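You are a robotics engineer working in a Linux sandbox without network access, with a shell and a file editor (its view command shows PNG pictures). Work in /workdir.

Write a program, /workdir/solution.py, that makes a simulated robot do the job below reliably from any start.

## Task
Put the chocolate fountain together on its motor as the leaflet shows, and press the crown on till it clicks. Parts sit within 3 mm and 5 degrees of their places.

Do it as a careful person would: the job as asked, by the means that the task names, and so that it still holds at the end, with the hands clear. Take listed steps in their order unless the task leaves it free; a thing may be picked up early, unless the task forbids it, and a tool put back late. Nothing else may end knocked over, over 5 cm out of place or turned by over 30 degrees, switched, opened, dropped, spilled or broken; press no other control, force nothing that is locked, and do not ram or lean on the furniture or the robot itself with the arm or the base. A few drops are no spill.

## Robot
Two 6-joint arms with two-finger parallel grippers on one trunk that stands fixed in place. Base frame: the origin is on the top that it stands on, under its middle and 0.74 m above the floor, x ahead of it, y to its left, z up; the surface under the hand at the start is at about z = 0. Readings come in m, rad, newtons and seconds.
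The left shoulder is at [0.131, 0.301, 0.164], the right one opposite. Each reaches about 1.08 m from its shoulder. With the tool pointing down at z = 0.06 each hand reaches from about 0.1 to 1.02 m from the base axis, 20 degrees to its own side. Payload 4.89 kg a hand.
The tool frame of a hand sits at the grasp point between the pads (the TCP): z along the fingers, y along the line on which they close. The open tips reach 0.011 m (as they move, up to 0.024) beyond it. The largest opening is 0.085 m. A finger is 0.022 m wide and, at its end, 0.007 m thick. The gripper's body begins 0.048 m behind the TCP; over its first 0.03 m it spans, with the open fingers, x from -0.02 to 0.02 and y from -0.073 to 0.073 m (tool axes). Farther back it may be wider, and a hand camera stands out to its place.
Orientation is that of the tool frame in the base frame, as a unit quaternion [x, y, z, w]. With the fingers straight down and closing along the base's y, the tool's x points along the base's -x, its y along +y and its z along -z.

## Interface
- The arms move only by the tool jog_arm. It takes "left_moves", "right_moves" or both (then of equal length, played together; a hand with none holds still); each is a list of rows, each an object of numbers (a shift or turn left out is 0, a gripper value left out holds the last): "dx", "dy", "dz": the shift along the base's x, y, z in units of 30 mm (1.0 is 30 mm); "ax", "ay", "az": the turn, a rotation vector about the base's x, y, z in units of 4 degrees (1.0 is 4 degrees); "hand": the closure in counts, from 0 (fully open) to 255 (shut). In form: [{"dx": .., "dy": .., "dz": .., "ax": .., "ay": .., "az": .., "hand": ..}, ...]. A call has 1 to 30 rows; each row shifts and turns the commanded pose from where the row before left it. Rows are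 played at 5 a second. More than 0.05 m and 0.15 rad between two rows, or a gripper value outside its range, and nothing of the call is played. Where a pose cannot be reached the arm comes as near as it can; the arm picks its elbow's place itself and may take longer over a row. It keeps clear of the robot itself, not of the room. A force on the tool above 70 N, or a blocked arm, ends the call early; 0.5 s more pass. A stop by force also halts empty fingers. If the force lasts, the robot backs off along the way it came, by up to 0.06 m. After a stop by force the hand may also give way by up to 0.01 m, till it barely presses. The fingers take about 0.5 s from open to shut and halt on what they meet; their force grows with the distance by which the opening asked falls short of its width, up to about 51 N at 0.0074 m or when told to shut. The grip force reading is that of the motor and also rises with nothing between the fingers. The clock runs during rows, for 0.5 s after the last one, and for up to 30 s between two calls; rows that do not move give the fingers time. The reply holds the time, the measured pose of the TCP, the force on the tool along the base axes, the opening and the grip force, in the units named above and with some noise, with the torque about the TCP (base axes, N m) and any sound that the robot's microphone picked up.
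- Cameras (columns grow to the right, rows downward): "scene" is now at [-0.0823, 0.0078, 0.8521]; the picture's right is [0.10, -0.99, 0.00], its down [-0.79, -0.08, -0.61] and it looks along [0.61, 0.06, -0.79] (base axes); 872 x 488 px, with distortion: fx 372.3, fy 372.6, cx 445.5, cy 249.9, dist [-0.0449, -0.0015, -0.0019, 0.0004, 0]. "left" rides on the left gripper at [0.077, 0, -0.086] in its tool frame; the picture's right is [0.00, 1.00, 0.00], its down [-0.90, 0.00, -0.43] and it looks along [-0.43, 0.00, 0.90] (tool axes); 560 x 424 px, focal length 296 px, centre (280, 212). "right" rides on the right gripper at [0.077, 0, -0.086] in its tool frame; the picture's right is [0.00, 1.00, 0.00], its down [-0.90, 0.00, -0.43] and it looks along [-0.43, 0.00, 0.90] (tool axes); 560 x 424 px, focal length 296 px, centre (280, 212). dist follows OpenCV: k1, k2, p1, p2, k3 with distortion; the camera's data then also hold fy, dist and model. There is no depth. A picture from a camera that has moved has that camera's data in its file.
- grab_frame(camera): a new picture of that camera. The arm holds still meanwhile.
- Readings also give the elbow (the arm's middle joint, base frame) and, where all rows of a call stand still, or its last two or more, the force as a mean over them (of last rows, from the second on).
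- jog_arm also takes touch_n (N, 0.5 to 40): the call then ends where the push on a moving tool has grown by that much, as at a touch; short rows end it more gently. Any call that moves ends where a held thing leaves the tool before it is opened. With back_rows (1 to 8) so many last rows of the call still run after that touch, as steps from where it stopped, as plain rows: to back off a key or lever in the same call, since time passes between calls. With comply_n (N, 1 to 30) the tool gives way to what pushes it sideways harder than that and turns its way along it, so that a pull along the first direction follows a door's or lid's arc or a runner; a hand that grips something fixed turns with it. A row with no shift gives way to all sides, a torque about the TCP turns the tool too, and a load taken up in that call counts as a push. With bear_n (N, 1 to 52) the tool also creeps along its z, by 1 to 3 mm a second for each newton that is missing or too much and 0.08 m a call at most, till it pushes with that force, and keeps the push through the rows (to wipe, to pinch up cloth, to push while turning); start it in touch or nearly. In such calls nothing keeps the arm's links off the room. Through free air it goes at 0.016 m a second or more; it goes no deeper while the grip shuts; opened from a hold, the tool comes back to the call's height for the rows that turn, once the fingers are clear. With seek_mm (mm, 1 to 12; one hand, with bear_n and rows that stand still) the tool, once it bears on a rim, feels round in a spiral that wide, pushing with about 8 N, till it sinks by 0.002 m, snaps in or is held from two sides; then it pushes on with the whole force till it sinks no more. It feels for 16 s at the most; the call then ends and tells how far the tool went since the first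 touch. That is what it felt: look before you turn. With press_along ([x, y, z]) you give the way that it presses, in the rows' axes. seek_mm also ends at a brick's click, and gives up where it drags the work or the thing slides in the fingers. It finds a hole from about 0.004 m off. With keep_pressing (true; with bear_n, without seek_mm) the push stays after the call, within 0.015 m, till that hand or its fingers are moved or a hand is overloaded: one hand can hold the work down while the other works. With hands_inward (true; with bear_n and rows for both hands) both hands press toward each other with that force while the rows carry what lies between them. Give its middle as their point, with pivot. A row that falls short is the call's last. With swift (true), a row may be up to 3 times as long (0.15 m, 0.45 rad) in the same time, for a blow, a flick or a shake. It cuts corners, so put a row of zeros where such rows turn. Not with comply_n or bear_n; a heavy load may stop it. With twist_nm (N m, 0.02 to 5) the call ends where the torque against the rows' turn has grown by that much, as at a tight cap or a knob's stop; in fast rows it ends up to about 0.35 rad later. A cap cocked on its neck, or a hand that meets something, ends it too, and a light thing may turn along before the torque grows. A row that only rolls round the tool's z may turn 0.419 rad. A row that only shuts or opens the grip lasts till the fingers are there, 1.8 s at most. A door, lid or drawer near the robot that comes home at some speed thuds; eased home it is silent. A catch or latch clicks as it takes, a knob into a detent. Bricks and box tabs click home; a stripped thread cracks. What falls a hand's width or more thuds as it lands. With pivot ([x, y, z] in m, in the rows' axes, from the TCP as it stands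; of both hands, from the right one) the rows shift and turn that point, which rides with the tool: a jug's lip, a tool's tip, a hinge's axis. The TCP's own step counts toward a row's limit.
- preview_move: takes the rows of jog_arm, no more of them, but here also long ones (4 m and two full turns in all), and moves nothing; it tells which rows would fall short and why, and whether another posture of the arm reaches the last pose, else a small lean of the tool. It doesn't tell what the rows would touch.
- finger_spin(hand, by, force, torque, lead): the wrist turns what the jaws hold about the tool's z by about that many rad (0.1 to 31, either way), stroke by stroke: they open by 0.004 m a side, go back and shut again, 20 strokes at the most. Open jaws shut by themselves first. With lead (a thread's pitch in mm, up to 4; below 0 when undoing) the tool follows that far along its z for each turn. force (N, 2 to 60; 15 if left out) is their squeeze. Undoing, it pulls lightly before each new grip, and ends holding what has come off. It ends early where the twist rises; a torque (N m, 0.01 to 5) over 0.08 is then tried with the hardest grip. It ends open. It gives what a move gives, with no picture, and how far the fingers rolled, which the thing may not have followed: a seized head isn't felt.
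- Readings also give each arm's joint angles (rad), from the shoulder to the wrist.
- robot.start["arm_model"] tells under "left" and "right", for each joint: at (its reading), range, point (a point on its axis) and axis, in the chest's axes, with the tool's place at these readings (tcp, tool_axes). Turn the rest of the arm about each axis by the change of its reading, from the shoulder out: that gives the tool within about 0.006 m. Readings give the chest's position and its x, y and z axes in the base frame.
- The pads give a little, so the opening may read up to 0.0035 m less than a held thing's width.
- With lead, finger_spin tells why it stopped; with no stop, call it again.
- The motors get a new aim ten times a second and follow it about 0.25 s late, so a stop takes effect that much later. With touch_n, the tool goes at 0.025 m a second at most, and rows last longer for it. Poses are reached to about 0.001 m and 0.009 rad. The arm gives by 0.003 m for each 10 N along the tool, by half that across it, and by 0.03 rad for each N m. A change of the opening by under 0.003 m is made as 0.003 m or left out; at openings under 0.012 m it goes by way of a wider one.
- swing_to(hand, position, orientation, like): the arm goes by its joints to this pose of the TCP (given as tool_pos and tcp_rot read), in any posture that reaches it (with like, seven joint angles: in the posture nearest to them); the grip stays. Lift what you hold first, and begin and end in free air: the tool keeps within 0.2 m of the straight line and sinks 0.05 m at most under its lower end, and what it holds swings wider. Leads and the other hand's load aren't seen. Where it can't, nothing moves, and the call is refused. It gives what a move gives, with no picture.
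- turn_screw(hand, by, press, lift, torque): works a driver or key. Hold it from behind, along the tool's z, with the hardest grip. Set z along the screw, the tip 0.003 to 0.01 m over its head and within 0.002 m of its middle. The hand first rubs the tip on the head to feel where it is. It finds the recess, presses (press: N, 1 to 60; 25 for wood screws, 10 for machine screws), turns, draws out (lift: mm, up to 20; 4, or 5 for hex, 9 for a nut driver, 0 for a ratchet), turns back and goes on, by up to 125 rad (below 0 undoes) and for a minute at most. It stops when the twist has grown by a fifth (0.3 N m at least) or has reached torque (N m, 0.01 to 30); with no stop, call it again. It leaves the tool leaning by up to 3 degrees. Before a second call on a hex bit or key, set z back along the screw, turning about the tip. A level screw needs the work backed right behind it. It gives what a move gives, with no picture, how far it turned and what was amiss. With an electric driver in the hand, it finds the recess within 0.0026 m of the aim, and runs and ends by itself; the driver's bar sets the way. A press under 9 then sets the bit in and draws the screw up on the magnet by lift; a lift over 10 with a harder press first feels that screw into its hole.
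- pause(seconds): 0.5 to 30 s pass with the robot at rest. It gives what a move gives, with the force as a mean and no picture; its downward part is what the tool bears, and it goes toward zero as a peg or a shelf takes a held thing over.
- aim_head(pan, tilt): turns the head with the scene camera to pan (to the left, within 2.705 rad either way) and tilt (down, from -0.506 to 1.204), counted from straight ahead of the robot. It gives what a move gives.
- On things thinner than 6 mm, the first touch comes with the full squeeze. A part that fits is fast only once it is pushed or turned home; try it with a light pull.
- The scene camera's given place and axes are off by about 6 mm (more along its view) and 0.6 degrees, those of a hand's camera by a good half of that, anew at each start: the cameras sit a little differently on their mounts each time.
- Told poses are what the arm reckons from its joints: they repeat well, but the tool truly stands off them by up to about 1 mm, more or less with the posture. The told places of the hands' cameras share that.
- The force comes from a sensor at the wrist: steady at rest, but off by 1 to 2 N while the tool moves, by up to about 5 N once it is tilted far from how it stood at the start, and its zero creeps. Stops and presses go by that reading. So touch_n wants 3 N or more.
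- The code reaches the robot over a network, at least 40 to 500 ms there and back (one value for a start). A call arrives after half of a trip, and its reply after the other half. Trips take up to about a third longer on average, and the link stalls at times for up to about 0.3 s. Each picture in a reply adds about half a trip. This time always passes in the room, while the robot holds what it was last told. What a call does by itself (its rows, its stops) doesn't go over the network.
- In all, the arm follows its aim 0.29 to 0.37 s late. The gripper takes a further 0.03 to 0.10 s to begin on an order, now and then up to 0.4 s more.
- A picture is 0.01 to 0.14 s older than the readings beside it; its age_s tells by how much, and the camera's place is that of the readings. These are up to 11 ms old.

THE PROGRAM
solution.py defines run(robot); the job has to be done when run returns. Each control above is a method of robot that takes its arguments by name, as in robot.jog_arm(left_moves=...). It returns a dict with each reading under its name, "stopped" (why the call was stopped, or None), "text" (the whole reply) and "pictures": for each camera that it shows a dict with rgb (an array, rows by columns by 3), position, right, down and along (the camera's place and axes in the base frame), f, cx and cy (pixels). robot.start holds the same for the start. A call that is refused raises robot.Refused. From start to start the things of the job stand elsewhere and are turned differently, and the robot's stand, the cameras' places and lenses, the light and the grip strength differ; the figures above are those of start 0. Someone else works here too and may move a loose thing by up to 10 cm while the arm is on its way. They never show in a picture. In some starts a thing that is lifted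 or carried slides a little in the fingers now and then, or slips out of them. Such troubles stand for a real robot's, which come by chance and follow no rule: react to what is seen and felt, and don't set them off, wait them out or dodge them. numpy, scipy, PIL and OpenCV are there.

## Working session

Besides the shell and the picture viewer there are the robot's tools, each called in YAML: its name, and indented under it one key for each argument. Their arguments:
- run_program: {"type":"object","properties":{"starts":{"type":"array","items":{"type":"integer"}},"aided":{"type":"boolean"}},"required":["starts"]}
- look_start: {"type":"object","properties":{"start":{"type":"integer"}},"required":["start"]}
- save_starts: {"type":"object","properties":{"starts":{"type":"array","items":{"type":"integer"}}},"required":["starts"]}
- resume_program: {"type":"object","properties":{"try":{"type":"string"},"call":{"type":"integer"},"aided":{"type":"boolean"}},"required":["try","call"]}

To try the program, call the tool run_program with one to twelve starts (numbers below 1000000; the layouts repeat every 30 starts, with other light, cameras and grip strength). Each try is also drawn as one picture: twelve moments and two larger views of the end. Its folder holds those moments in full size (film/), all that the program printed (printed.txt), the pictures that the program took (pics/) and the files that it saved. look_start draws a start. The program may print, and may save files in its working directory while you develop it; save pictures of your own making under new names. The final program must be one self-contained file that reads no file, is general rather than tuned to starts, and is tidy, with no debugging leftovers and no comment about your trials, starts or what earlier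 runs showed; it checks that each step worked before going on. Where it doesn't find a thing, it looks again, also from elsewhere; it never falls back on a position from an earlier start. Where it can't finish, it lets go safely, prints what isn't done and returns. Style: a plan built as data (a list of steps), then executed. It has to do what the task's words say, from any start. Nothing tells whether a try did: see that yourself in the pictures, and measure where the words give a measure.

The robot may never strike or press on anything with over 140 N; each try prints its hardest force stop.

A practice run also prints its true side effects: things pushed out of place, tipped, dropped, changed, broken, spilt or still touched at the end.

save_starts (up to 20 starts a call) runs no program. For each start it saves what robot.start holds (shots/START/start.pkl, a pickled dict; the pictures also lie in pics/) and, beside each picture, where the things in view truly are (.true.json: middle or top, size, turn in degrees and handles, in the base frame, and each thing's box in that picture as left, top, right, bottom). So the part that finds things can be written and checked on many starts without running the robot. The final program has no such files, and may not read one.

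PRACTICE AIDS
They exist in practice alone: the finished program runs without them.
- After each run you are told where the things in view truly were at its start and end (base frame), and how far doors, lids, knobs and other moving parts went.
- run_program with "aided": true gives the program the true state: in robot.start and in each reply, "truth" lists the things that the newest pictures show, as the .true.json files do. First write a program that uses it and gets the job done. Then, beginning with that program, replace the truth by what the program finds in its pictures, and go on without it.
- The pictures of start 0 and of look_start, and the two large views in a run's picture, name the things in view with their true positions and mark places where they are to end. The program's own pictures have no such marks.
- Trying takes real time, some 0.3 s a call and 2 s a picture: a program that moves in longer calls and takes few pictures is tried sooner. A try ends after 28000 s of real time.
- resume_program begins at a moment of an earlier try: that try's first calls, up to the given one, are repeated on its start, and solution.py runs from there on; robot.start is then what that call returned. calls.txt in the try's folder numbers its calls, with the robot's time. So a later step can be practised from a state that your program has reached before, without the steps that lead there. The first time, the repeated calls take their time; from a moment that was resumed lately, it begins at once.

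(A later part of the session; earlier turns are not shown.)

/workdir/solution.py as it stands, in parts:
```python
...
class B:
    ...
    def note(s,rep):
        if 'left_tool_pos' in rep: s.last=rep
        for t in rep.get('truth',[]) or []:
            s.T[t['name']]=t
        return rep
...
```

```bash
cd /workdir && cat dev/lay.py dev/lf.py dev/fit0.py dev/fit1.py; cat solution.py | tail -60
```

```text
import json,numpy as np
def layout(s):
    T={}
    for ss in (s%30,s%30+30):
      for c in ['scene','left','right']:
        try:
            for t in json.load(open(f'/workdir/shots/{ss}/pics/000_{c}.true.json'))['things']: T[t['name']]=t
        except FileNotFoundError: pass
    out={}
    for n,t in T.items():
        k=n.replace('fountain','').replace('tier','').replace('auger stand','stand').strip()
        out[k]=np.array(t['centre'][:2]+[np.radians(t['yaw']-90)])
    return out
import cv2,pickle,json,numpy as np
def proj(p,X):
    d=X-p['position']; z=d@p['along']; x=d@p['right']/z; y=d@p['down']/z
    k1,k2,p1,p2,k3=p['dist']; r2=x*x+y*y; s=1+k1*r2+k2*r2**2+k3*r2**3
    x,y=x*s+2*p1*x*y+p2*(r2+2*x*x),y*s+p1*(r2+2*y*y)+2*p2*x*y
    return np.stack([p['cx']-.5+p['f']*x,p['cy']-.5+p['fy']*y],-1)
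L=[]
for s in [0,6,9,28]:
    p=pickle.load(open(f'shots/{s}/start.pkl','rb'))['pictures']['scene']
    t=[t for t in json.load(open(f'shots/{s}/pics/000_scene.true.json'))['things'] if 'leaf' in t['name']][0]
    a=np.radians(t['yaw']-90); f=np.array([np.cos(a),np.sin(a),0]); l=np.array([-np.sin(a),np.cos(a),0]); c=np.array(t['centre'])*[1,1,0]
    im=cv2.resize(p['rgb'][270:480,330:700],None,fx=2.5,fy=2.5,interpolation=cv2.INTER_CUBIC)
    for (u,v,z) in [(0.0965,.21,0),(0.0965,-.21,0),(-0.0965,.21,0),(-0.0965,-.21,0),(-0.04,.21,.265),(-0.04,-.21,.265),(-0.06,.21,.265),(-0.06,-.21,.265)]:
        q=(proj(p,c+u*f+v*l+[0,0,z])+.5-[330,270])*2.5
        cv2.circle(im,tuple(q.astype(int)),3,(255,0,0) if u!=-0.06 else (0,255,0),-1)
    L.append(im)
cv2.imwrite('pics/a.png',np.vstack([np.hstack(L[:2]),np.hstack(L[2:])])[...,::-1])
import cv2,pickle,numpy as np,sys
from scipy.ndimage import map_coordinates, maximum_filter
from scipy.optimize import least_squares, minimize
from scipy.spatial.transform import Rotation as Rot
P,T=pickle.load(open('runs/005_start0/parts.pkl','rb'))
P['fountain tower']=P['fountain tower']+P.pop('tower side'); P['fountain auger']=P['fountain auger']+P.pop('auger side')
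C={k:np.array(T[k]['centre'][:2]) for k in P}
hand={k:('left' if ('tier' in k or 'crown' in k) else 'right') for k in P}
def cam(p,cal):
    R=np.stack([p['right'],p['down'],p['along']],1); R=Rot.from_matrix(R).as_matrix()
    return p['position']+R@cal[:3], R@Rot.from_rotvec(cal[3:]).as_matrix()
def proj(p,X,cal):
    o,R=cam(p,cal); d=(X-o)@R
    return np.stack([p['cx']-.5+p['f']*d[...,0]/d[...,2],p['cy']-.5+p['f']*d[...,1]/d[...,2]],-1)
th=np.linspace(0,2*np.pi,120,endpoint=False)
def circ(c,r,z): return np.stack([c[0]+r*np.cos(th),c[1]+r*np.sin(th),z+0*th],-1)
def grads(p,s):
    k=('g',s)
    if k not in p:
        g=cv2.GaussianBlur(np.sqrt(p['rgb'].astype(np.float32)+10),(0,0),s)
        p[k]=(cv2.Sobel(g,cv2.CV_32F,1,0)/8*s,cv2.Sobel(g,cv2.CV_32F,0,1)/8*s)
    return p[k]
def energy(p,c,r,z,cal,s=0.7):
    uv=proj(p,circ(c,r,z),cal); t=np.roll(uv,-1,0)-np.roll(uv,1,0); t/=np.linalg.norm(t,axis=1)[:,None]+1e-9
    gx,gy=grads(p,s); m=uv.astype(np.float32)[None]
    a=cv2.remap(gx,m,None,cv2.INTER_LINEAR)[0]; b=cv2.remap(gy,m,None,cv2.INTER_LINEAR)[0]
    gn=np.linalg.norm(a*t[:,1:2]-b*t[:,0:1],axis=1); gt=np.linalg.norm(a*t[:,0:1]+b*t[:,1:2],axis=1)
    return np.mean(np.sqrt(np.maximum(gn-2*gt,0)))
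known={'right':[('fountain basin',0.084,0.048),('fountain motor',0.068,0.008),('fountain motor',0.003,0.076),('fountain tower',0.0125,0.158)],
       'left':[('large fountain tier',0.062,0.008),('medium fountain tier',0.051,0.008),('small fountain tier',0.041,0.008),('fountain crown',0.024,0.036)]}
if __name__=='__main__':
    import matplotlib
from fit0 import *
CAL={}
for h in known:
    x=np.zeros(6); sc=np.array([1e-3]*3+[3e-3]*3)
    for s in [4,2,1]:
        f=lambda x:-sum(energy(p,C[k],r,z,x*sc,s) for k,r,z in known[h] for p in P[k])+0.003*np.sum(x**2)
        x=minimize(f,x,method='Powell',options=dict(xtol=1e-2,ftol=1e-4)).x
    CAL[h]=x*sc; print(h,(x*sc*1000).round(2))
pickle.dump(CAL,open('dev/cal0.pkl','wb'))
rng={'fountain motor':(0.07,0.08),'fountain basin':(0.087,0.052),'large fountain tier':(0.064,0.048),'medium fountain tier':(0.053,0.048),'small fountain tier':(0.043,0.048),'fountain crown':(0.026,0.04),'fountain tower':(0.024,0.162)}
for k,(rm,zm) in rng.items():
    rs=np.arange(0.002,rm,0.0004); zs=np.arange(0.004,zm,0.0008)
    E=np.array([[[energy(p,C[k],r,z,CAL[hand[k]]) for p in P[k]] for r in rs] for z in zs]).mean(-1)
    pk=np.argwhere((E==maximum_filter(E,(7,5))))
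    pk=sorted(pk,key=lambda q:-E[tuple(q)])[:12]
    print(k,[(round(rs[j]*1e3,1).item(),round(zs[i]*1e3-8,1).item(),round(float(E[i,j]),2)) for i,j in pk])
    q0=np.arctan2(w[...,1],w[...,0])-np.arcsin(np.clip(0.134/rho,-1,1))
    u=np.stack([np.cos(q0),np.sin(q0),0*q0],-1); l=np.cross(UP,u)
    e=unit(np.cross(z,l))
    v=w-0.1*e-0.134*l
    d=np.linalg.norm(v,axis=-1)
    c=(d*d-0.425**2-0.392**2)/(2*0.425*0.392)
    q2=np.arccos(np.clip(c,-1,1))
    q1=np.arctan2(dot(v,u),v[...,2])-np.arctan2(0.392*np.sin(q2),0.425+0.392*np.cos(q2))
    q3=q1+q2+np.pi/2-np.arctan2(dot(e,u),e[...,2])
    q4=np.arccos(np.clip(dot(z,l),-1,1))
    q5=np.arctan2(-dot(x,np.cross(z,e)),-dot(x,e))
    el=0.425*(u*np.sin(q1)[...,None]+UP*np.cos(q1)[...,None])
    q=np.stack([q0,q1,q2,q3,q4,q5],-1)
    o=0*u
    links=[(o-0.16*UP,o+0.02*UP,0.075),(o,o+0.15*l,0.065),(0.138*l,el+0.138*l,0.055),(el+0.15*l,el+0.02*l,0.062),(el+0.007*l,v+0.007*l,0.045),(v-0.01*l,v+0.15*l,0.045),(w-0.1*e,w+0.015*e,0.045),(w-0.02*z,w+0.11*z,0.042)]
    return q,c,[((a+base)*m,(b+base)*m,r) for a,b,r in links]
def leaflet_dist(P,c,yaw):
    f=np.array([np.cos(yaw),np.sin(yaw),0]); l=np.cross(UP,f)
    d=P-np.array([c[0],c[1],0]); q=np.stack([d@f,d[...,2]],-1); v=np.maximum(np.abs(d@l)-0.21,0)
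    tri=np.array([[0.0965,0],[-0.058,0.265],[-0.0965,0]])
    best=np.inf; ins=True
    for a,b in zip(tri,np.roll(tri,-1,0)):
        t=np.clip((q-a)@(b-a)/((b-a)@(b-a)),0,1)
        best=np.minimum(best,np.linalg.norm(q-a-t[...,None]*(b-a),axis=-1))
        ins=ins&((b-a)[0]*(q-a)[...,1]-(b-a)[1]*(q-a)[...,0]>0)
    return np.hypot(np.where(ins,0,best),v)
def clear(side,p,R,c,yaw):
    q,cc,links=posture(side,p,R)
    t=np.linspace(0,1,20)[:,None]
    return q,cc,np.stack([leaflet_dist(a[...,None,:]+t*(b-a)[...,None,:],c,yaw).min(-1)-r for a,b,r in links],-1)
def TA(y,t): return Rot.from_matrix(tool_axes(np.radians(y),np.radians(t)))
def tip(w): return 0.0105+np.sqrt(0.0571**2-(w/2-0.0049)**2)-0.043
def cnt(w): return float(np.clip((0.0853-w)/0.0003353,0,255))
def run(robot):
    b=B(robot); P=[]; h='right'
    RR=Rz(-90)*Ry(-64.5)*DOWN
    def left_to(t,d): b.go('left',np.array(t)-RR.apply(LOOK)*d-RR.apply(CAM),RR)
    name='fountain auger'; zg=0.163; w=0.013
    R=TA(-70,30); t=b.T[name]; c=np.array(t['centre']); z0=t['foot_top_z'][0]
    hold=np.array([0,0,tip(w)-0.008])
    b.go(h,np.array([c[0],c[1],0.33])-R.apply(hold),R,hand=cnt(w+0.025))
    b.go(h,np.array([c[0],c[1],z0+zg+0.06])-R.apply(hold),R); pre=b.pic(h); c=np.array(b.T[name]['centre'])
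    b.go(h,np.array([c[0],c[1],z0+zg])-R.apply(hold),R,step=0.01); at=b.pic(h)
    b.grip(h,255); p0=b.pos(h); foot=R.inv().apply(np.array([c[0],c[1],z0])-p0); ax=R.inv().apply([0,0,1])
    b.go(h,p0+[0,0,0.25],R)
    b.go('left',[0.55,0.4,0.4],RR)
    for yaw,zz,d in [(0,0.11,0.2),(0,0.03,0.15),(60,0.03,0.15),(60,0.11,0.2)]:
        Q=TA(yaw,30)
        tgt=np.array([0.55,0.0,0.25+zz])
        b.go(h,tgt-Q.apply(foot+zz*ax),Q)
        left_to(tgt,d)
        P.append((name,b.pic('left'),b.pos(h)+b.rot(h).apply(foot),b.rot(h).apply(ax),b.pic('right')))
    pickle.dump((P,pre,at),open('insp.pkl','wb'))
    for i in range(12):
        b.note(robot.jog_arm(left_moves=[{'dz':-0.003/0.03},{}])); print(b.last['left_tool_pos'],b.last['left_tcp_rot'])
    for i in range(4):
        b.note(robot.jog_arm(left_moves=[{}])); print(b.last['left_tool_pos'],b.last['left_tcp_rot'])
    for i in range(8):
        b.note(robot.jog_arm(left_moves=[{'dx':0.0003/0.03},{}])); print(b.last['left_tool_pos'],b.last['left_tcp_rot'])
    print(robot.aim_head(pan=0.05,tilt=1.2)['text'][-60:]); b.pic('scene')
```

```bash
cd /workdir && cat > dev/v10.py <<'E'
import pickle,cv2,numpy as np
P,pre,at=pickle.load(open('runs/010_start0/insp.pkl','rb'))
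ims=[cv2.resize(p[1]['rgb'][:,180:380],None,fx=2,fy=2,interpolation=cv2.INTER_CUBIC) for p in P]
cv2.imwrite('pics/a.png',np.hstack(ims)[...,::-1])
ims=[pre['rgb'],at['rgb'],P[0][4]['rgb'],P[2][4]['rgb']]
cv2.imwrite('pics/b.png',np.vstack([np.hstack(ims[:2]),np.hstack(ims[2:])])[...,::-1])
E
python dev/v10.py; ls runs/010_start0 runs/010_start0/pics
```

```text
runs/010_start0:
calls.txt
film
film.png
insp.pkl
pics
printed.txt
solution.py

runs/010_start0/pics:
000_left.json
000_left.png
000_right.json
000_right.png
000_scene.json
000_scene.png
003_right.json
003_right.png
006_right.json
006_right.png
014_left.json
014_left.png
015_right.json
015_right.png
018_left.json
018_left.png
019_right.json
019_right.png
023_left.json
023_left.png
024_right.json
024_right.png
027_left.json
027_left.png
029_right.json
029_right.png
061_scene.json
061_scene.png
```

View /workdir/pics/a.png

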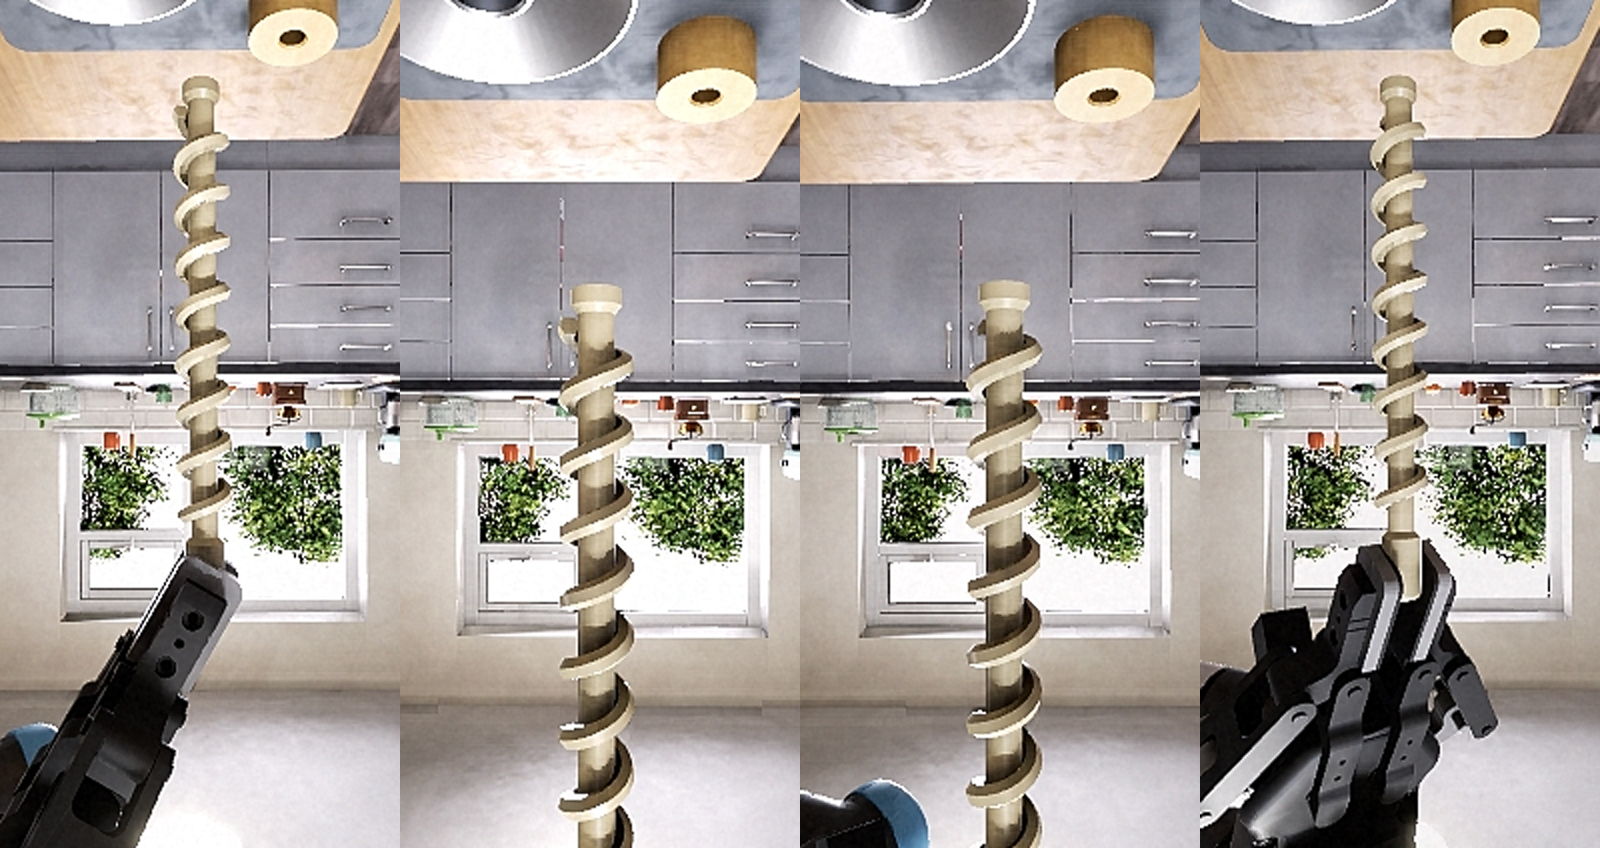

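View /workdir/pics/b.png

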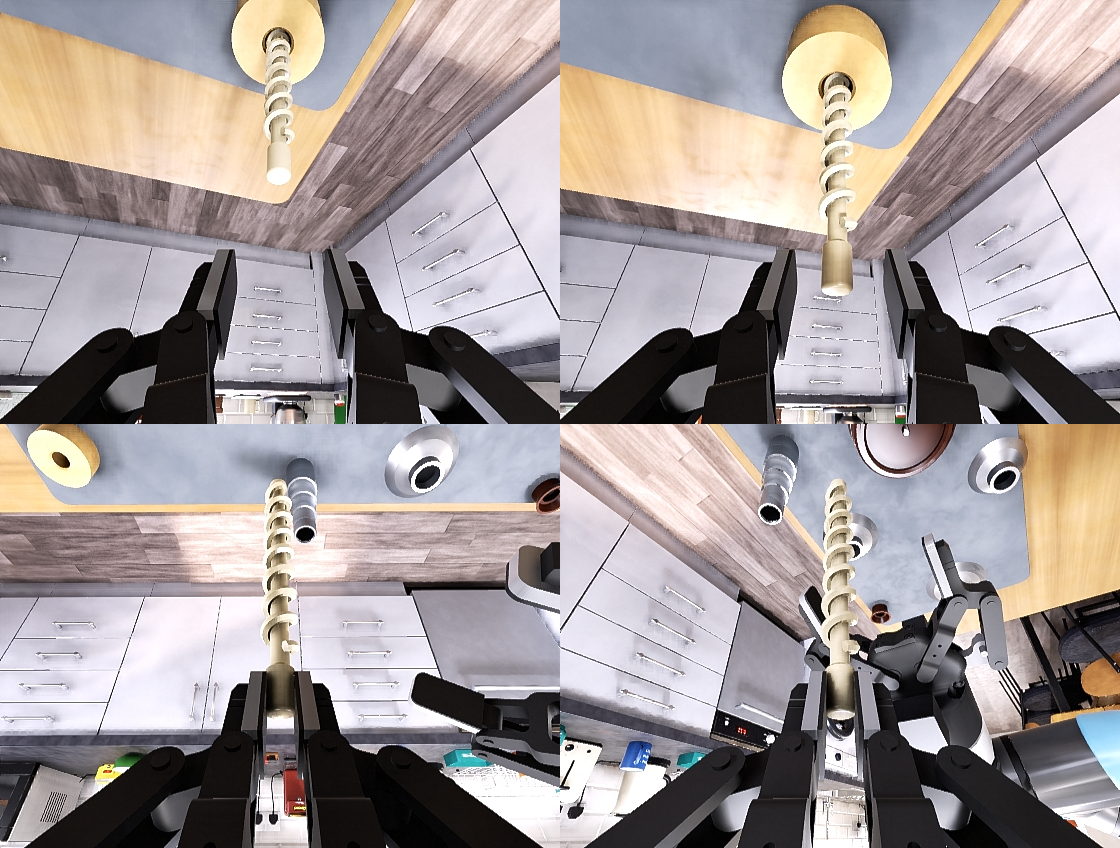

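View /workdir/start0/pics/000_scene.png

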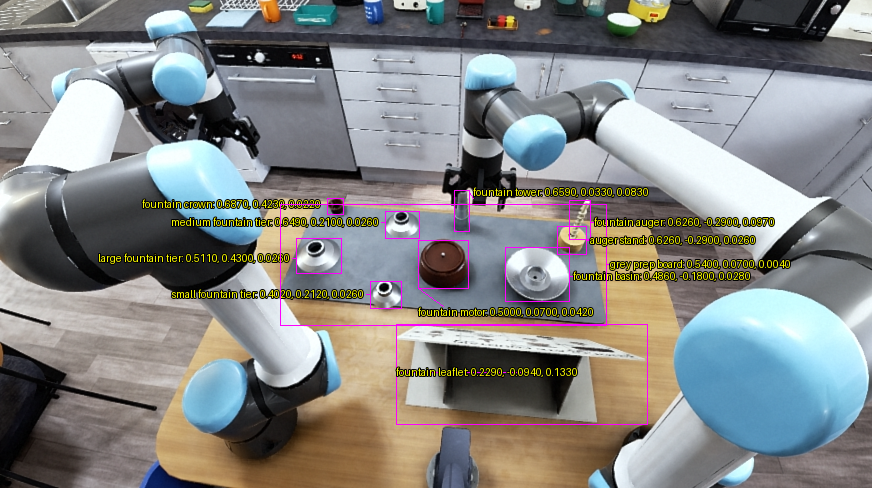

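```bash
cd /workdir && cat > dev/v10.py <<'E'
import pickle,cv2,numpy as np
from scipy.spatial.transform import Rotation as Rot
P,pre,at=pickle.load(open('runs/010_start0/insp.pkl','rb'))
CAL=pickle.load(open('dev/cal0.pkl','rb'))
def cam(p,cal):
    R=np.stack([p['right'],p['down'],p['along']],1); R=Rot.from_matrix(R).as_matrix()
    return p['position']+R@cal[:3], R@Rot.from_rotvec(cal[3:]).as_matrix()
def proj(p,X,cal):
    o,R=cam(p,cal); d=(X-o)@R
    return np.stack([p['cx']-.5+p['f']*d[...,0]/d[...,2],p['cy']-.5+p['f']*d[...,1]/d[...,2]],-1)
L=[]
S=8
for n,p,foot,ax,q in P:
    v=foot-p['position']; s=np.cross(ax,v); s/=np.linalg.norm(s)
    zz,rr=np.meshgrid(np.arange(-8,178,1/S)*1e-3,np.arange(-14,14,1/S)*1e-3)
    X=foot+zz[...,None]*ax+rr[...,None]*s
    im=cv2.remap(p['rgb'],proj(p,X,CAL['left']).astype(np.float32),None,cv2.INTER_CUBIC)
    for z in range(0,180,10):
        cv2.line(im,((z+8)*S,0),((z+8)*S,14),(255,0,0),1); cv2.putText(im,str(z),((z+8)*S+2,12),0,.4,(255,0,0))
    for r in (-10,-5,0,5,10): cv2.line(im,(0,(r+14)*S),(30,(r+14)*S),(255,0,0),1)
    L.append(im)
cv2.imwrite('pics/a.png',np.vstack(L)[...,::-1])
E
python dev/v10.py
```

```text
(no output)
```

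View /workdir/pics/a.png

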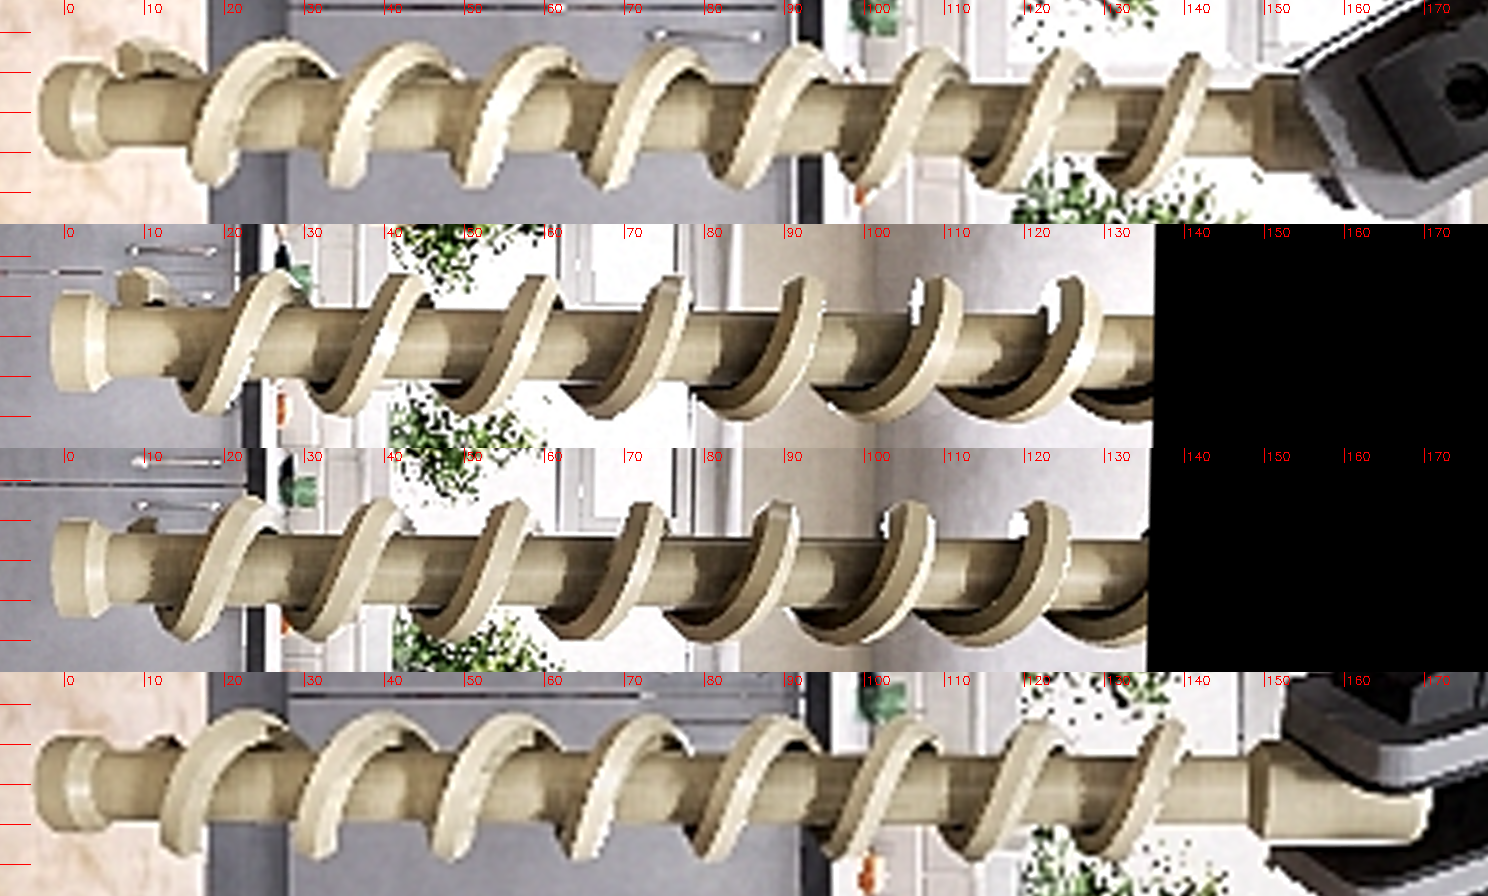

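View /workdir/runs/010_start0/pics/061_scene.png

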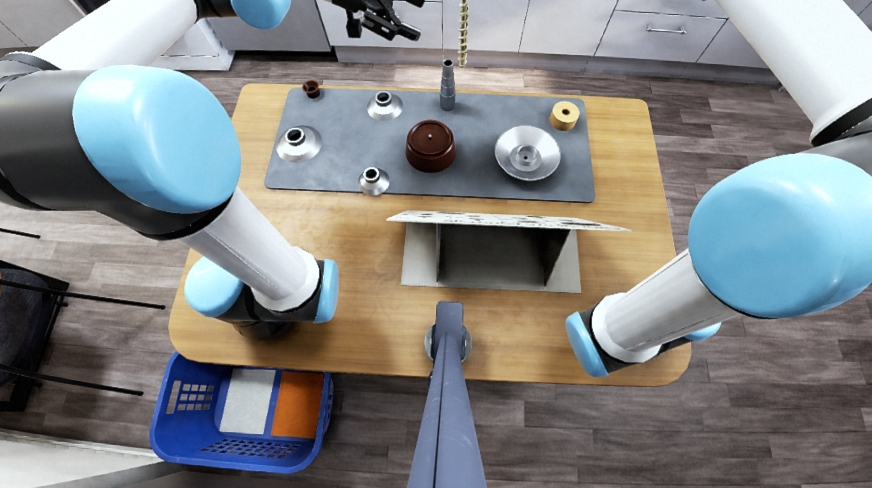

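```bash
cd /workdir && python - <<'E'
import pickle,json,numpy as np
A=pickle.load(open('runs/007_start0/asm.pkl','rb'))
print([a[0] for a in A][:16])
for a in A:
    if 'large' in str(a[0]) and 'down' in str(a[0]): print(a[5]['large fountain tier'] if isinstance(a[5],dict) else a[5])
s=pickle.load(open('shots/0/start.pkl','rb'))
print(s.keys()); print({k:v for k,v in s['pictures']['scene'].items() if k!='rgb'}); print({k:v for k,v in s['pictures']['left'].items() if k!='rgb'})
print(json.load(open('shots/0/pics/000_scene.true.json'))['things'][:2])
E
grep -n -i -A3 "large" runs/007_start0/printed.txt | head -40; head -c 600 runs/007_start0/calls.txt
```

```text
['fountain basin pre', 'fountain basin at', 'fountain basin gripped', 'fountain basin up', 'fountain basin over', 'fountain basin down', 'fountain basin after', 'fountain tower pre', 'fountain tower at', 'fountain tower gripped', 'fountain tower up', 'fountain tower over', 'fountain tower down', 'fountain tower after', 'fountain auger pre', 'fountain auger at']
{'name': 'large fountain tier', 'centre': [0.501, 0.07, 0.163], 'size': [0.124, 0.124, 0.036], 'yaw': 75.0, 'tilt': 4, 'foot_top_z': [0.138, 0.188]}
dict_keys(['stopped', 'text', 'time_s', 'left_tool_pos', 'left_tcp_rot', 'left_force', 'left_moment', 'left_gripper_width', 'left_finger_force', 'left_joint angles', 'left_elbow', 'right_tool_pos', 'right_tcp_rot', 'right_force', 'right_moment', 'right_gripper_width', 'right_finger_force', 'right_joint angles', 'right_elbow', 'chest position', 'chest axes', 'head pan, tilt', 'pictures', 'arm_model'])
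{'position': array([-0.0823,  0.0078,  0.8521]), 'right': array([ 0.1001, -0.995 ,  0.    ]), 'down': array([-0.7898, -0.0795, -0.6081]), 'along': array([ 0.6051,  0.0609, -0.7938]), 'f': 372.3, 'cx': 445.5, 'cy': 249.9, 'fy': 372.6, 'dist': array([-0.0449, -0.0015, -0.0019,  0.0004,  0.    ]), 'model': 'radial', 'age_s': 0.103}
{'position': array([0.4942, 0.5679, 0.398 ]), 'right': array([1.4e-03, 1.0e+00, 6.0e-04]), 'down': array([ 0.9027, -0.0015,  0.4303]), 'along': array([ 4.303e-01, -1.000e-04, -9.027e-01]), 'f': 295.5, 'cx': 280.0, 'cy': 212.0, 'age_s': 0.11}
[{'name': 'fountain motor', 'centre': [0.5, 0.07, 0.042], 'size': [0.136, 0.136, 0.068], 'yaw': 90.0, 'tilt': 0, 'foot_top_z': [0.008, 0.076], 'box': [418, 240, 468, 288]}, {'name': 'fountain basin', 'centre': [0.486, -0.18, 0.028], 'size': [0.168, 0.168, 0.04], 'yaw': 90.0, 'tilt': 0, 'foot_top_z': [0.008, 0.048], 'box': [505, 247, 569, 301]}]
34:large fountain tier grip 123.2 [0.5108, 0.4412, 0.053] [-1.7, 1.4, -1.0] 0.0475 50.5 None []
35-lifted 126.9 [0.5104, 0.4415, 0.103] [-1.9, 0.4, -2.4] 0.0475 50.3 None []
36-[-1.86, 0.31, -2.42]
37:{'name': 'large fountain tier', 'centre': [0.511, 0.429, 0.277], 'size': [0.124, 0.124, 0.036], 'yaw': 74.0, 'tilt': 1, 'foot_top_z': [0.259, 0.296]}
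38:{'name': 'large fountain tier', 'centre': [0.501, 0.07, 0.268], 'size': [0.124, 0.124, 0.036], 'yaw': 74.0, 'tilt': 1, 'foot_top_z': [0.249, 0.287]}
39-STOP stopped in row 24 (left hand): the force on the tool changed by as much as was asked; the commanded pose now lies on the row's line, as far along as the tool got
40-down 139.7 [0.5009, 0.0813, 0.189] [-1.5, 0.9, -2.4] 0.0475 49.6 stopped in row 24 (left hand): the force on the tool changed by as much as was asked; the commanded pose now lies on the row's line, as far along as the tool got ["stopped in row 24 (left hand): the force on the tool changed by as much as was asked; the commanded pose now lies on the row's line, as far along as the tool got"]
41-  foot z 0.14434461020538822
42:{'name': 'large fountain tier', 'centre': [0.501, 0.07, 0.163], 'size': [0.124, 0.124, 0.036], 'yaw': 75.0, 'tilt': 4, 'foot_top_z': [0.138, 0.188]}
43-open 141.8 [0.5009, 0.0813, 0.1894] [-1.7, 0.7, -1.8] 0.0675 0.1 None []
44:{'name': 'large fountain tier', 'centre': [0.5, 0.07, 0.133], 'size': [0.124, 0.124, 0.036], 'yaw': 73.0, 'tilt': 0, 'foot_top_z': [0.115, 0.151]}
45-medium fountain tier grip 157.8 [0.6484, 0.2225, 0.0529] [-2.4, 0.4, -0.7] 0.0424 50.3 None []
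46-lifted 161.7 [0.6491, 0.2228, 0.1032] [-1.9, 0.9, -1.8] 0.0424 50.9 None []
47-[-2.03, 0.98, -1.64]
--
89:{'fountain motor': {'name': 'fountain motor', 'centre': [0.5, 0.07, 0.042], 'size': [0.136, 0.136, 0.068], 'yaw': 90.0, 'tilt': 0, 'foot_top_z': [0.008, 0.076]}, 'fountain basin': {'name': 'fountain basin', 'centre': [0.5, 0.071, 0.084], 'size': [0.168, 0.168, 0.04], 'yaw': 90.0, 'tilt': 0, 'foot_top_z': [0.064, 0.104]}, 'fountain tower': {'name': 'fountain tower', 'centre': [0.5, 0.07, 0.153], 'size': [0.043, 0.043, 0.15], 'yaw': 94.0, 'tilt': 0, 'foot_top_z': [0.078, 0.228]}, 'fountain auger': {'name': 'fountain auger', 'centre': [0.5, 0.071, 0.163], 'size': [0.019, 0.019, 0.17], 'yaw': 91.0, 'tilt': 0, 'foot_top_z': [0.078, 0.248]}, 'large fountain tier': {'name': 'large fountain tier', 'centre': [0.5, 0.07, 0.133], 'size': [0.124, 0.124, 0.036], 'yaw': 73.0, 'tilt': 0, 'foot_top_z': [0.115, 0.151]}, 'medium fountain tier': {'name': 'medium fountain tier', 'centre': [0.5, 0.071, 0.163], 'size': [0.102, 0.102, 0.036], 'yaw': 165.0, 'tilt': 0, 'foot_top_z': [0.145, 0.181]}, 'small fountain tier': {'name': 'small fountain tier', 'centre': [0.501, 0.071, 0.191], 'size': [0.082, 0.082, 0.036], 'yaw': 65.0, 'tilt': 0, 'foot_top_z': [0.173, 0.209]}, 'fountain crown': {'name': 'fountain crown', 'centre': [0.5, 0.07, 0.231], 'size': [0.048, 0.048, 0.028], 'yaw': -123.0, 'tilt': 0, 'foot_top_z': [0.217, 0.245]}, 'grey prep board': {'name': 'grey prep board', 'centre': [0.54, 0.07, 0.004], 'size': [0.86, 0.34, 0.008], 'yaw': 90.0, 'tilt': 0, 'foot_top_z': [0.0, 0.008]}, 'fountain leaflet': {'name': 'fountain leaflet', 'centre': [0.229, -0.094, 0.133], 'size': [0.42, 0.193, 0.265], 'yaw': 90.0, 'tilt': 0, 'foot_top_z': [0.0, 0.265]}, 'auger stand': {'name': 'auger stand',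 'centre': [0.626, -0.29, 0.026], 'size': [0.072, 0.072, 0.036], 'yaw': 90.0, 'tilt': 0, 'foot_top_z': [0.008, 0.044]}}
1 0.2 s grab_frame
2 1.5 s jog_arm
3 3.5 s jog_arm
4 5.6 s jog_arm
5 5.9 s grab_frame
6 7.2 s jog_arm
7 9.4 s jog_arm
8 9.7 s grab_frame
9 11.6 s jog_arm
10 11.9 s grab_frame
11 14.2 s jog_arm
12 15.5 s pause
13 16.9 s jog_arm
14 17.2 s grab_frame
15 19.7 s jog_arm
16 21.1 s jog_arm
17 21.4 s grab_frame
18 23.7 s jog_arm
19 24.0 s grab_frame
20 25.7 s jog_arm
21 27.3 s jog_arm
22 27.5 s grab_frame
23 29.6 s jog_arm
24 32.6 s jog_arm
25 32.9 s grab_frame
26 34.2 s jog_arm
27 38.0 s jog_arm
28 39.8 s jog_arm
29 40.1 s grab_frame
30 41.4 s jog_arm
31 43.8 s jog_arm
32 44.1 s grab_frame
33 46.0 s 
```

```bash
mkdir -p /workdir/src && cd /workdir && cat > src/1_shapes.py <<'E'
"""Put a chocolate fountain together on its motor and press the crown on.

The parts are solids of revolution. They are found and followed by fitting their outlines to the
edges in the pictures, and every move is checked against a model of the arms and the things around.
Lengths are in metres and angles in radians unless a name or a comment says otherwise.
"""
from dataclasses import dataclass

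import cv2
import numpy as np
from scipy.spatial.transform import Rotation

MM = 0.001
DEG = np.pi / 180
SIDES = ("left", "right")
UP = np.array([0.0, 0.0, 1.0])
BOARD = 0.008


class Trouble(Exception):
    """Something did not work as planned."""


# ---------------------------------------------------------------------------------------------
# The things

OUTLINES = {  # (radius, height) in mm: outward along the foot, up the outside, down the inside
    "motor": [(0, 0), (68, 0), (62, 50), (53, 64), (49, 64), (45.5, 60), (45.5, 56), (4, 56), (4, 68),
              (0, 68)],
    "basin": [(4.8, 0), (44.5, 0), (44.5, 8), (84, 37), (84, 40), (81, 40), (42, 12), (27, 12), (27, 36),
              (24, 36), (22, 34), (22, 14), (4.8, 14)],
    "tower": [(11, 0), (21.5, 0), (21.5, 54), (19, 54), (19, 84), (16.5, 84), (16.5, 114), (14, 114),
              (14, 150), (11, 150)],
    "auger": [(0, 0), (6, 0), (6, 5), (4, 7), (4, 148), (6, 150), (6, 170), (0, 170)],
    "large tier": [(59, 0), (62, 0), (47, 12), (24, 20), (24, 36), (19.5, 36), (19.5, 17)],
    "medium tier": [(48, 0), (51, 0), (39, 12), (21.5, 20), (21.5, 36), (17, 36), (17, 17)],
    "small tier": [(38, 0), (41, 0), (31.5, 12), (19, 20), (19, 36), (14.5, 36), (14.5, 17)],
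    "crown": [(16.5, 0), (19, 0), (19, 16), (24, 28), (21, 28), (15, 16), (11, 16), (11, 12), (14.5, 12),
              (14.5, 2)],
    "stand": [(0, 0), (36, 0), (36, 36), (11, 36), (11, 4), (0, 4)],
}
LEAFLET_SECTION = np.array([(0.0965, 0), (-0.058, 0.265), (-0.0965, 0)])
LEAFLET_HALF = 0.21


def unit(v):
    return v / (np.linalg.norm(v, axis=-1, keepdims=True) + 1e-12)


def dot(a, b):
    return np.sum(a * b, axis=-1)


def turn(vector):
    """The rotation matrices of an array of rotation vectors."""
    vector = np.asarray(vector, float)
    return Rotation.from_rotvec(vector.reshape(-1, 3)).as_matrix().reshape(vector.shape + (3,))


def turn_between(a, b):
    """The shortest rotation that takes the direction a to the direction b."""
    normal = np.cross(a, b)
    return turn(unit(normal) * np.arctan2(np.linalg.norm(normal), a @ b))


def around(radius, height, angle):
    return np.stack(np.broadcast_arrays(radius * np.cos(angle), radius * np.sin(angle), height), -1)


def polygon_gap(points, corners):
    """Distance of points in a plane from a convex, counter-clockwise polygon; below 0 inside it."""
    sides = np.roll(corners, -1, 0) - corners
    x, y = (points[..., i, None] - corners[:, i] for i in (0, 1))
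    along = np.clip((x * sides[:, 0] + y * sides[:, 1]) / dot(sides, sides), 0, 1)
    gap = np.sqrt(((x - along * sides[:, 0]) ** 2 + (y - along * sides[:, 1]) ** 2).min(-1))
    return np.where((sides[:, 0] * y - sides[:, 1] * x > 0).all(-1), -gap, gap)


class Part:
    """A solid of revolution and where it is believed to be: the middle of its foot, and its axes."""

    def __init__(self, name, foot=None, axes=None):
        self.name = name
        self.foot = foot
        self.axes = np.eye(3) if axes is None else axes
        self.outline = np.array(OUTLINES[name]) * MM
        self.height = self.outline[:, 1].max()
        self.radius = max(self.outline[:, 0].max(), 9 * MM)
        section = np.vstack([self.outline, self.outline * [-1, 1]])
        self.hull = section[cv2.convexHull(np.float32(section / MM), returnPoints=False)[:, 0]]

    @property
    def axis(self):
        return self.axes[:, 2]

    def point(self, height):
        return self.foot + height * self.axis

    def gap(self, points):
        local = (points - self.foot) @ self.axes
        return polygon_gap(np.stack([np.hypot(local[..., 0], local[..., 1]), local[..., 2]], -1), self.hull)

    def skin(self):
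        """Points all over the outside, in the part's own frame."""
        rings = []
        for a, b in zip(self.hull, np.roll(self.hull, -1, 0)):
            for radius, height in np.linspace(a, b, int(np.linalg.norm(b - a) / 0.03) + 1, endpoint=False):
                if radius >= 0:
                    rings.append(around(radius, height, np.linspace(0, 2 * np.pi, int(radius / 0.004) + 4)))
        return np.vstack(rings)


class Leaflet:
    """The standing leaflet, a prism whose printed face looks along its x."""

    name = "leaflet"
    height, radius = 0.265, 0.24

    def __init__(self, foot=None, axes=None):
        self.foot = foot
        self.axes = np.eye(3) if axes is None else axes

    def gap(self, points):
        local = (points - self.foot) @ self.axes
        across, beyond = polygon_gap(local[..., ::2], LEAFLET_SECTION), np.abs(local[..., 1]) - LEAFLET_HALF
        return np.where((across > 0) & (beyond > 0), np.hypot(across, beyond), np.maximum(across, beyond))


E
cat > src/2_arms.py <<'E'
# ---------------------------------------------------------------------------------------------
# The arms. A pose is (x, y, z, heading, lean, pitch): with the last three at 0 the fingers point
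# down and the hand's camera looks ahead; a pitch above 0 brings the camera over the fingers.

DOWN = np.diag([-1.0, 1.0, -1.0])
OPEN = 0.0853
CAMERA = np.array([0.077, 0.0, -0.086])
HEADINGS = np.arange(-180, 180, 10) * DEG


def pose_axes(pose):
    return turn(pose[..., 3, None] * UP) @ turn(pose[..., [4, 5, 5]] * [1, 1, 0]) @ DOWN


def make_pose(position, axes):
    spin = (axes @ DOWN).reshape(-1, 3, 3)
    heading = np.arctan2(spin[:, 1, 0] - spin[:, 0, 1], spin[:, 0, 0] + spin[:, 1, 1])
    swing = Rotation.from_matrix(turn(-heading[:, None] * UP) @ spin).as_rotvec()[:, :2]
    angles = np.column_stack([heading, swing]).reshape(axes.shape[:-1])
    return np.concatenate(np.broadcast_arrays(position, angles), -1)


def pitched(headings, pitch):
    """Tool axes for each of the headings."""
    return turn(np.asarray(headings)[..., None] * UP) @ turn([0, pitch, 0]) @ DOWN


def shifted(pose, shift):
    return np.concatenate([pose[..., :3] + shift, pose[..., 3:]], -1)


def backed_off(pose, distance):
    return shifted(pose, -distance * pose_axes(pose)[..., 2])


def finger_tip(width):
    """How far the finger tips reach beyond the TCP at this opening."""
    return np.sqrt(0.0571 ** 2 - (width / 2 - 0.0049) ** 2) - 0.0325


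def hand_balls(width):
    """Balls (x, y, z, radius) that cover the gripper and its camera, in the tool frame."""
    y, tip = width / 2, finger_tip(width)
    finger = np.array([(0.006, y + 0.004, tip - 0.005, 0.006), (-0.006, y + 0.004, tip - 0.005, 0.006),
                       (0, y + 0.006, tip - 0.022, 0.013), (0, y + 0.012, tip - 0.042, 0.016),
                       (0, y / 2 + 0.03, -0.055, 0.022), (0, 0.022, -0.075, 0.028)])
    body = [(0, 0, -0.11, 0.04), (0.082, 0, -0.097, 0.021), (0.058, 0, -0.115, 0.018), (-0.04, 0, -0.1, 0.023)]
    return np.vstack([finger, finger * [1, -1, 1, 1], body])


def arm_model(side, position, axes):
    """The joint angles for a tool pose, and balls (centres, radii) that cover the arm's links."""
    mirror = np.array([1, -1 if side == "left" else 1, 1])
    base = np.array([0.06, -0.42, 0.164])
    x, z = axes[..., 0] * mirror, axes[..., 2] * mirror
    hand = position * mirror - 0.242 * z - base
    pan = np.arctan2(hand[..., 1], hand[..., 0]) - np.arcsin(0.134 / np.hypot(hand[..., 0], hand[..., 1]).clip(0.134))
    ahead = around(1, 0, pan)
    inward = np.cross(UP, ahead)
    link = unit(np.cross(z, inward))
    wrist = hand - 0.1 * link - 0.134 * inward
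    bend = np.arccos(np.clip((dot(wrist, wrist) - 0.425 ** 2 - 0.392 ** 2) / (2 * 0.425 * 0.392), -1, 1))
    lift = np.arctan2(dot(wrist, ahead), wrist[..., 2]) - np.arctan2(0.392 * np.sin(bend), 0.425 + 0.392 * np.cos(bend))
    elbow = 0.425 * (ahead * np.sin(lift)[..., None] + UP * np.cos(lift)[..., None])
    joints = np.stack([pan, lift, bend, lift + bend + np.pi / 2 - np.arctan2(dot(link, ahead), link[..., 2]),
                       np.arccos(np.clip(dot(z, inward), -1, 1)),
                       np.arctan2(-dot(x, np.cross(z, link)), -dot(x, link))], -1)
    links = [(0 * ahead, 0.15 * inward, 0.066, 5), (0.138 * inward, elbow + 0.138 * inward, 0.057, 12),
             (elbow + 0.15 * inward, elbow + 0.02 * inward, 0.064, 4), (elbow, wrist, 0.048, 11),
             (wrist - 0.01 * inward, wrist + 0.15 * inward, 0.048, 5),
             (hand - 0.1 * link, hand + 0.015 * link, 0.048, 4), (hand - 0.02 * z, hand + 0.1 * z, 0.044, 4)]
    centres = np.concatenate([np.linspace(a, b, count, axis=-2) for a, b, _, count in links], -2)
    return joints, (centres + base) * mirror, np.repeat([l[2] for l in links], [l[3] for l in links])


def ball_gap(centres, radii, other_centres, other_radii):
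    squares = (dot(centres, centres)[..., None] + dot(other_centres, other_centres)[..., None, :]
               - 2 * centres @ np.swapaxes(other_centres, -1, -2))
    return (np.sqrt(squares.clip(0)) - radii[:, None] - other_radii).min((-1, -2))


def path_through(poses, step, angle=0.12):
    """Closely spaced poses along the straight pieces between the given ones."""
    path = [poses[0][None]]
    for a, b in zip(poses, poses[1:]):
        count = max(np.linalg.norm((b - a)[:3]) / step, np.linalg.norm((b - a)[3:]) / angle, 1)
        path.append(np.linspace(a, b, int(np.ceil(count - 1e-6)) + 1)[1:])
    return np.vstack(path)


class Arm:
    """One arm: its readings, what it holds, and moves that keep clear of everything known."""

    def __init__(self, cell, side):
        self.cell, self.side = cell, side
        self.load = self.load_foot = self.load_axes = None

    def reading(self, name):
        return np.array(self.cell.state[f"{self.side}_{name}"])

    @property
    def other(self):
        return self.cell.arms[1 - SIDES.index(self.side)]

    @property
    def position(self):
        return self.reading("tool_pos")

    @property
    def axes(self):
        return Rotation.from_quat(self.reading("tcp_rot")).as_matrix()

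    @property
    def pose(self):
        return make_pose(self.position, self.axes)

    @property
    def width(self):
        return float(self.reading("gripper_width"))

    def hold(self, part):
        """From now on the part rides with the hand, placed as it is believed to be now."""
        self.load = part
        self.load_foot, self.load_axes = (part.foot - self.position) @ self.axes, self.axes.T @ part.axes

    def carry_load(self):
        if self.load:
            self.load.foot, self.load.axes = self.position + self.axes @ self.load_foot, self.axes @ self.load_axes

    def balls(self, poses, width=None, cargo=None):
        """Joint angles, and the balls of the links, the hand and its cargo of points, at these poses."""
        axes = pose_axes(poses)
        joints, centres, radii = arm_model(self.side, poses[..., :3], axes)
        hand = hand_balls(self.width if width is None else width)
        if cargo is not None:
            hand = np.vstack([hand, np.column_stack([cargo, np.full(len(cargo), 0.004)])])
        hand_centres = poses[..., None, :3] + hand[:, :3] @ np.swapaxes(axes, -1, -2)
        return joints, np.concatenate([centres, hand_centres], -2), np.concatenate([radii, hand[:, 3]])

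    def cargo(self):
        return self.load_foot + self.load.skin() @ self.load_axes.T if self.load else None

    def room(self, poses, width=None, cargo=None, touching=(), alone=False):
        """The room to spare at each pose; below 0 it is too tight or out of reach."""
        joints, centres, radii = self.balls(poses, width, cargo)
        bend, flex, roll = joints[..., 2], joints[..., 4], joints[..., 5]
        spare = [0.1 * (bend - 0.3), 0.1 * (2.7 - bend), 0.1 * (1.25 - np.abs(flex - np.pi / 2)),
                 0.2 * (2.95 - np.abs(roll)), 0.1 * (1.5 - np.abs(joints[..., 0])),
                 (centres[..., :45, 2] - radii[:45]).min(-1) - 0.025,
                 4 * ((centres[..., 45:61, 2] - radii[45:61]).min(-1) - BOARD),
                 np.hypot(centres[..., 0] + 0.05, centres[..., 1]).min(-1) - 0.17,
                 ball_gap(centres[..., 43:, :], radii[43:], centres[..., :29, :], radii[:29]) - 0.02]
        for thing in self.cell.things():
            if thing is not self.load and thing not in touching:
                near = np.linalg.norm(centres - thing.foot, axis=-1) < np.hypot(thing.radius, thing.height) + 0.12
                gaps = np.full(near.shape, 0.2)
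                gaps[near] = thing.gap(centres[near])
                spare.append((gaps - radii).min(-1) - 0.008)
        if not alone:
            spare.append(ball_gap(centres, radii, *self.other.balls(self.other.pose)[1:]) - 0.04)
        return np.min(spare, 0)

    def route(self, goal):
        """Corner poses of a short free way to the goal, or None."""
        start, cargo = self.pose, self.cargo()
        ends = [goal + [0, 0, 0, 2 * np.pi * turns, 0, 0] for turns in (0, -1, 1)]
        goal = min(ends, key=lambda end: np.abs(np.diff(self.balls(np.linspace(start, end, 40))[0][:, 5])).sum())
        at_ends = self.room(np.array([start, goal]), cargo=cargo)
        ways = [np.array([start, goal])]
        for height in min(start[2], goal[2]) + np.arange(0, 0.4, 0.03):
            ways.append(np.array([start, shifted(start, UP * max(height - start[2], 0)),
                                  shifted(goal, UP * max(height - goal[2], 0)), goal]))
        random = np.random.default_rng(0)
        for spread in np.linspace(0.2, 1.5, 500):
            corners = start + np.sort(random.uniform(-0.3, 1.3, (2, 1)), 0).clip(0, 1) * (goal - start)
            corners += spread * (random.normal(size=(2, 6)) * [0.1, 0.1, 0.06, 0.4, 0, 0] + [0, 0, 0.08, 0, 0, 0])
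            ways.append(np.array([start, *corners, goal]))
        ways.sort(key=lambda way: np.linalg.norm(np.diff(way, axis=0) * [1, 1, 1, 0.1, 0.1, 0.1], axis=1).sum())
        for wanted in (0.012, 0.0):
            for way in ways:
                for step in (0.08, 0.012):
                    path = path_through(way, step, 5 * step)
                    from_ends = np.linalg.norm(path[:, None, :3] - way[[0, -1], :3], axis=-1)
                    if np.any(self.room(path, cargo=cargo) < (at_ends - 0.002 + 0.1 * from_ends).min(1).clip(None, wanted)):
                        break
                else:
                    if np.abs(np.diff(self.balls(path)[0], axis=0)).max(initial=0) < 0.6:
                        return way
        return None

    def jog(self, rows, **options):
        return self.cell.note(self.cell.robot.jog_arm(**{f"{self.side}_moves": rows}, **options))

    def follow(self, corners, step, **options):
        """Go along straight pieces from the present pose; tells why it stopped early, if it did."""
        path = path_through(corners, step)
        axes = pose_axes(path)
        shifts = np.diff(path[:, :3], axis=0) / 0.03
        turns = Rotation.from_matrix(axes[1:] @ np.swapaxes(axes[:-1], 1, 2)).as_rotvec() / (4 * DEG)
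        rows = [dict(zip(("dx", "dy", "dz", "ax", "ay", "az"), row)) for row in np.hstack([shifts, turns]).tolist()]
        for first in range(0, len(rows), 30):
            stopped = self.jog(rows[first:first + 30], **options)["stopped"]
            if stopped:
                return stopped
        return None

    def slide(self, goal, step=0.015, **options):
        """Go straight to a pose near by."""
        start, goal = self.pose, goal.copy()
        goal[3] += 2 * np.pi * np.round((start[3] - goal[3]) / (2 * np.pi))
        return self.follow([start, goal], step, **options)

    def travel(self, goal):
        """Go to a pose by a free way."""
        for _ in range(3):
            way = self.route(goal)
            if way is None:
                break
            stopped = self.follow(way, 0.03 if self.load else 0.045)
            if stopped and (self.load or "held thing" not in stopped):
                raise Trouble(f"the {self.side} arm was stopped: {stopped}")
            if np.linalg.norm(self.position - goal[:3]) < 0.01:
                return
        raise Trouble(f"the {self.side} arm has no free way")

    def open_to(self, width):
        self.jog([{"hand": float(np.clip((OPEN - width) / 0.0003353, 0, 255))}, {}])

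    def make_way(self, poses):
        """Stand well clear of these poses of the other arm and out of the head camera's sight."""
        _, centres, radii = self.other.balls(np.array([self.other.pose, *poses]))
        centres, radii = centres[:, ::2].reshape(-1, 3), np.tile(radii[::2], len(centres))
        outward = 1 if self.side == "left" else -1
        spots = np.array([self.pose] + [(x, outward * y, z, 0, 0, 0) for x in (0.3, 0.42, 0.55, 0.7)
                                        for y in (0.25, 0.35, 0.45, 0.55, 0.68) for z in (0.33, 0.45, 0.58)])
        apart = ball_gap(*self.balls(spots)[1:], centres, radii)
        merit = 8 * self.room(spots).clip(None, 0.02) + apart.clip(None, 0.16) + 0.1 * np.abs(spots[:, 1])
        merit[0] += 0.015
        for best in np.argsort(-merit)[:4]:
            if best == 0:
                return
            if self.route(spots[best]) is not None:
                return self.travel(spots[best])


E
cat > dev/build.py <<'E'
import sys,glob
parts=[a for a in sys.argv[1:]] or sorted(glob.glob('/workdir/src/[0-9]_*.py'))
open('/workdir/solution.py','w').write(''.join(open(p).read() for p in parts))
E
```

```text
(no output)
```

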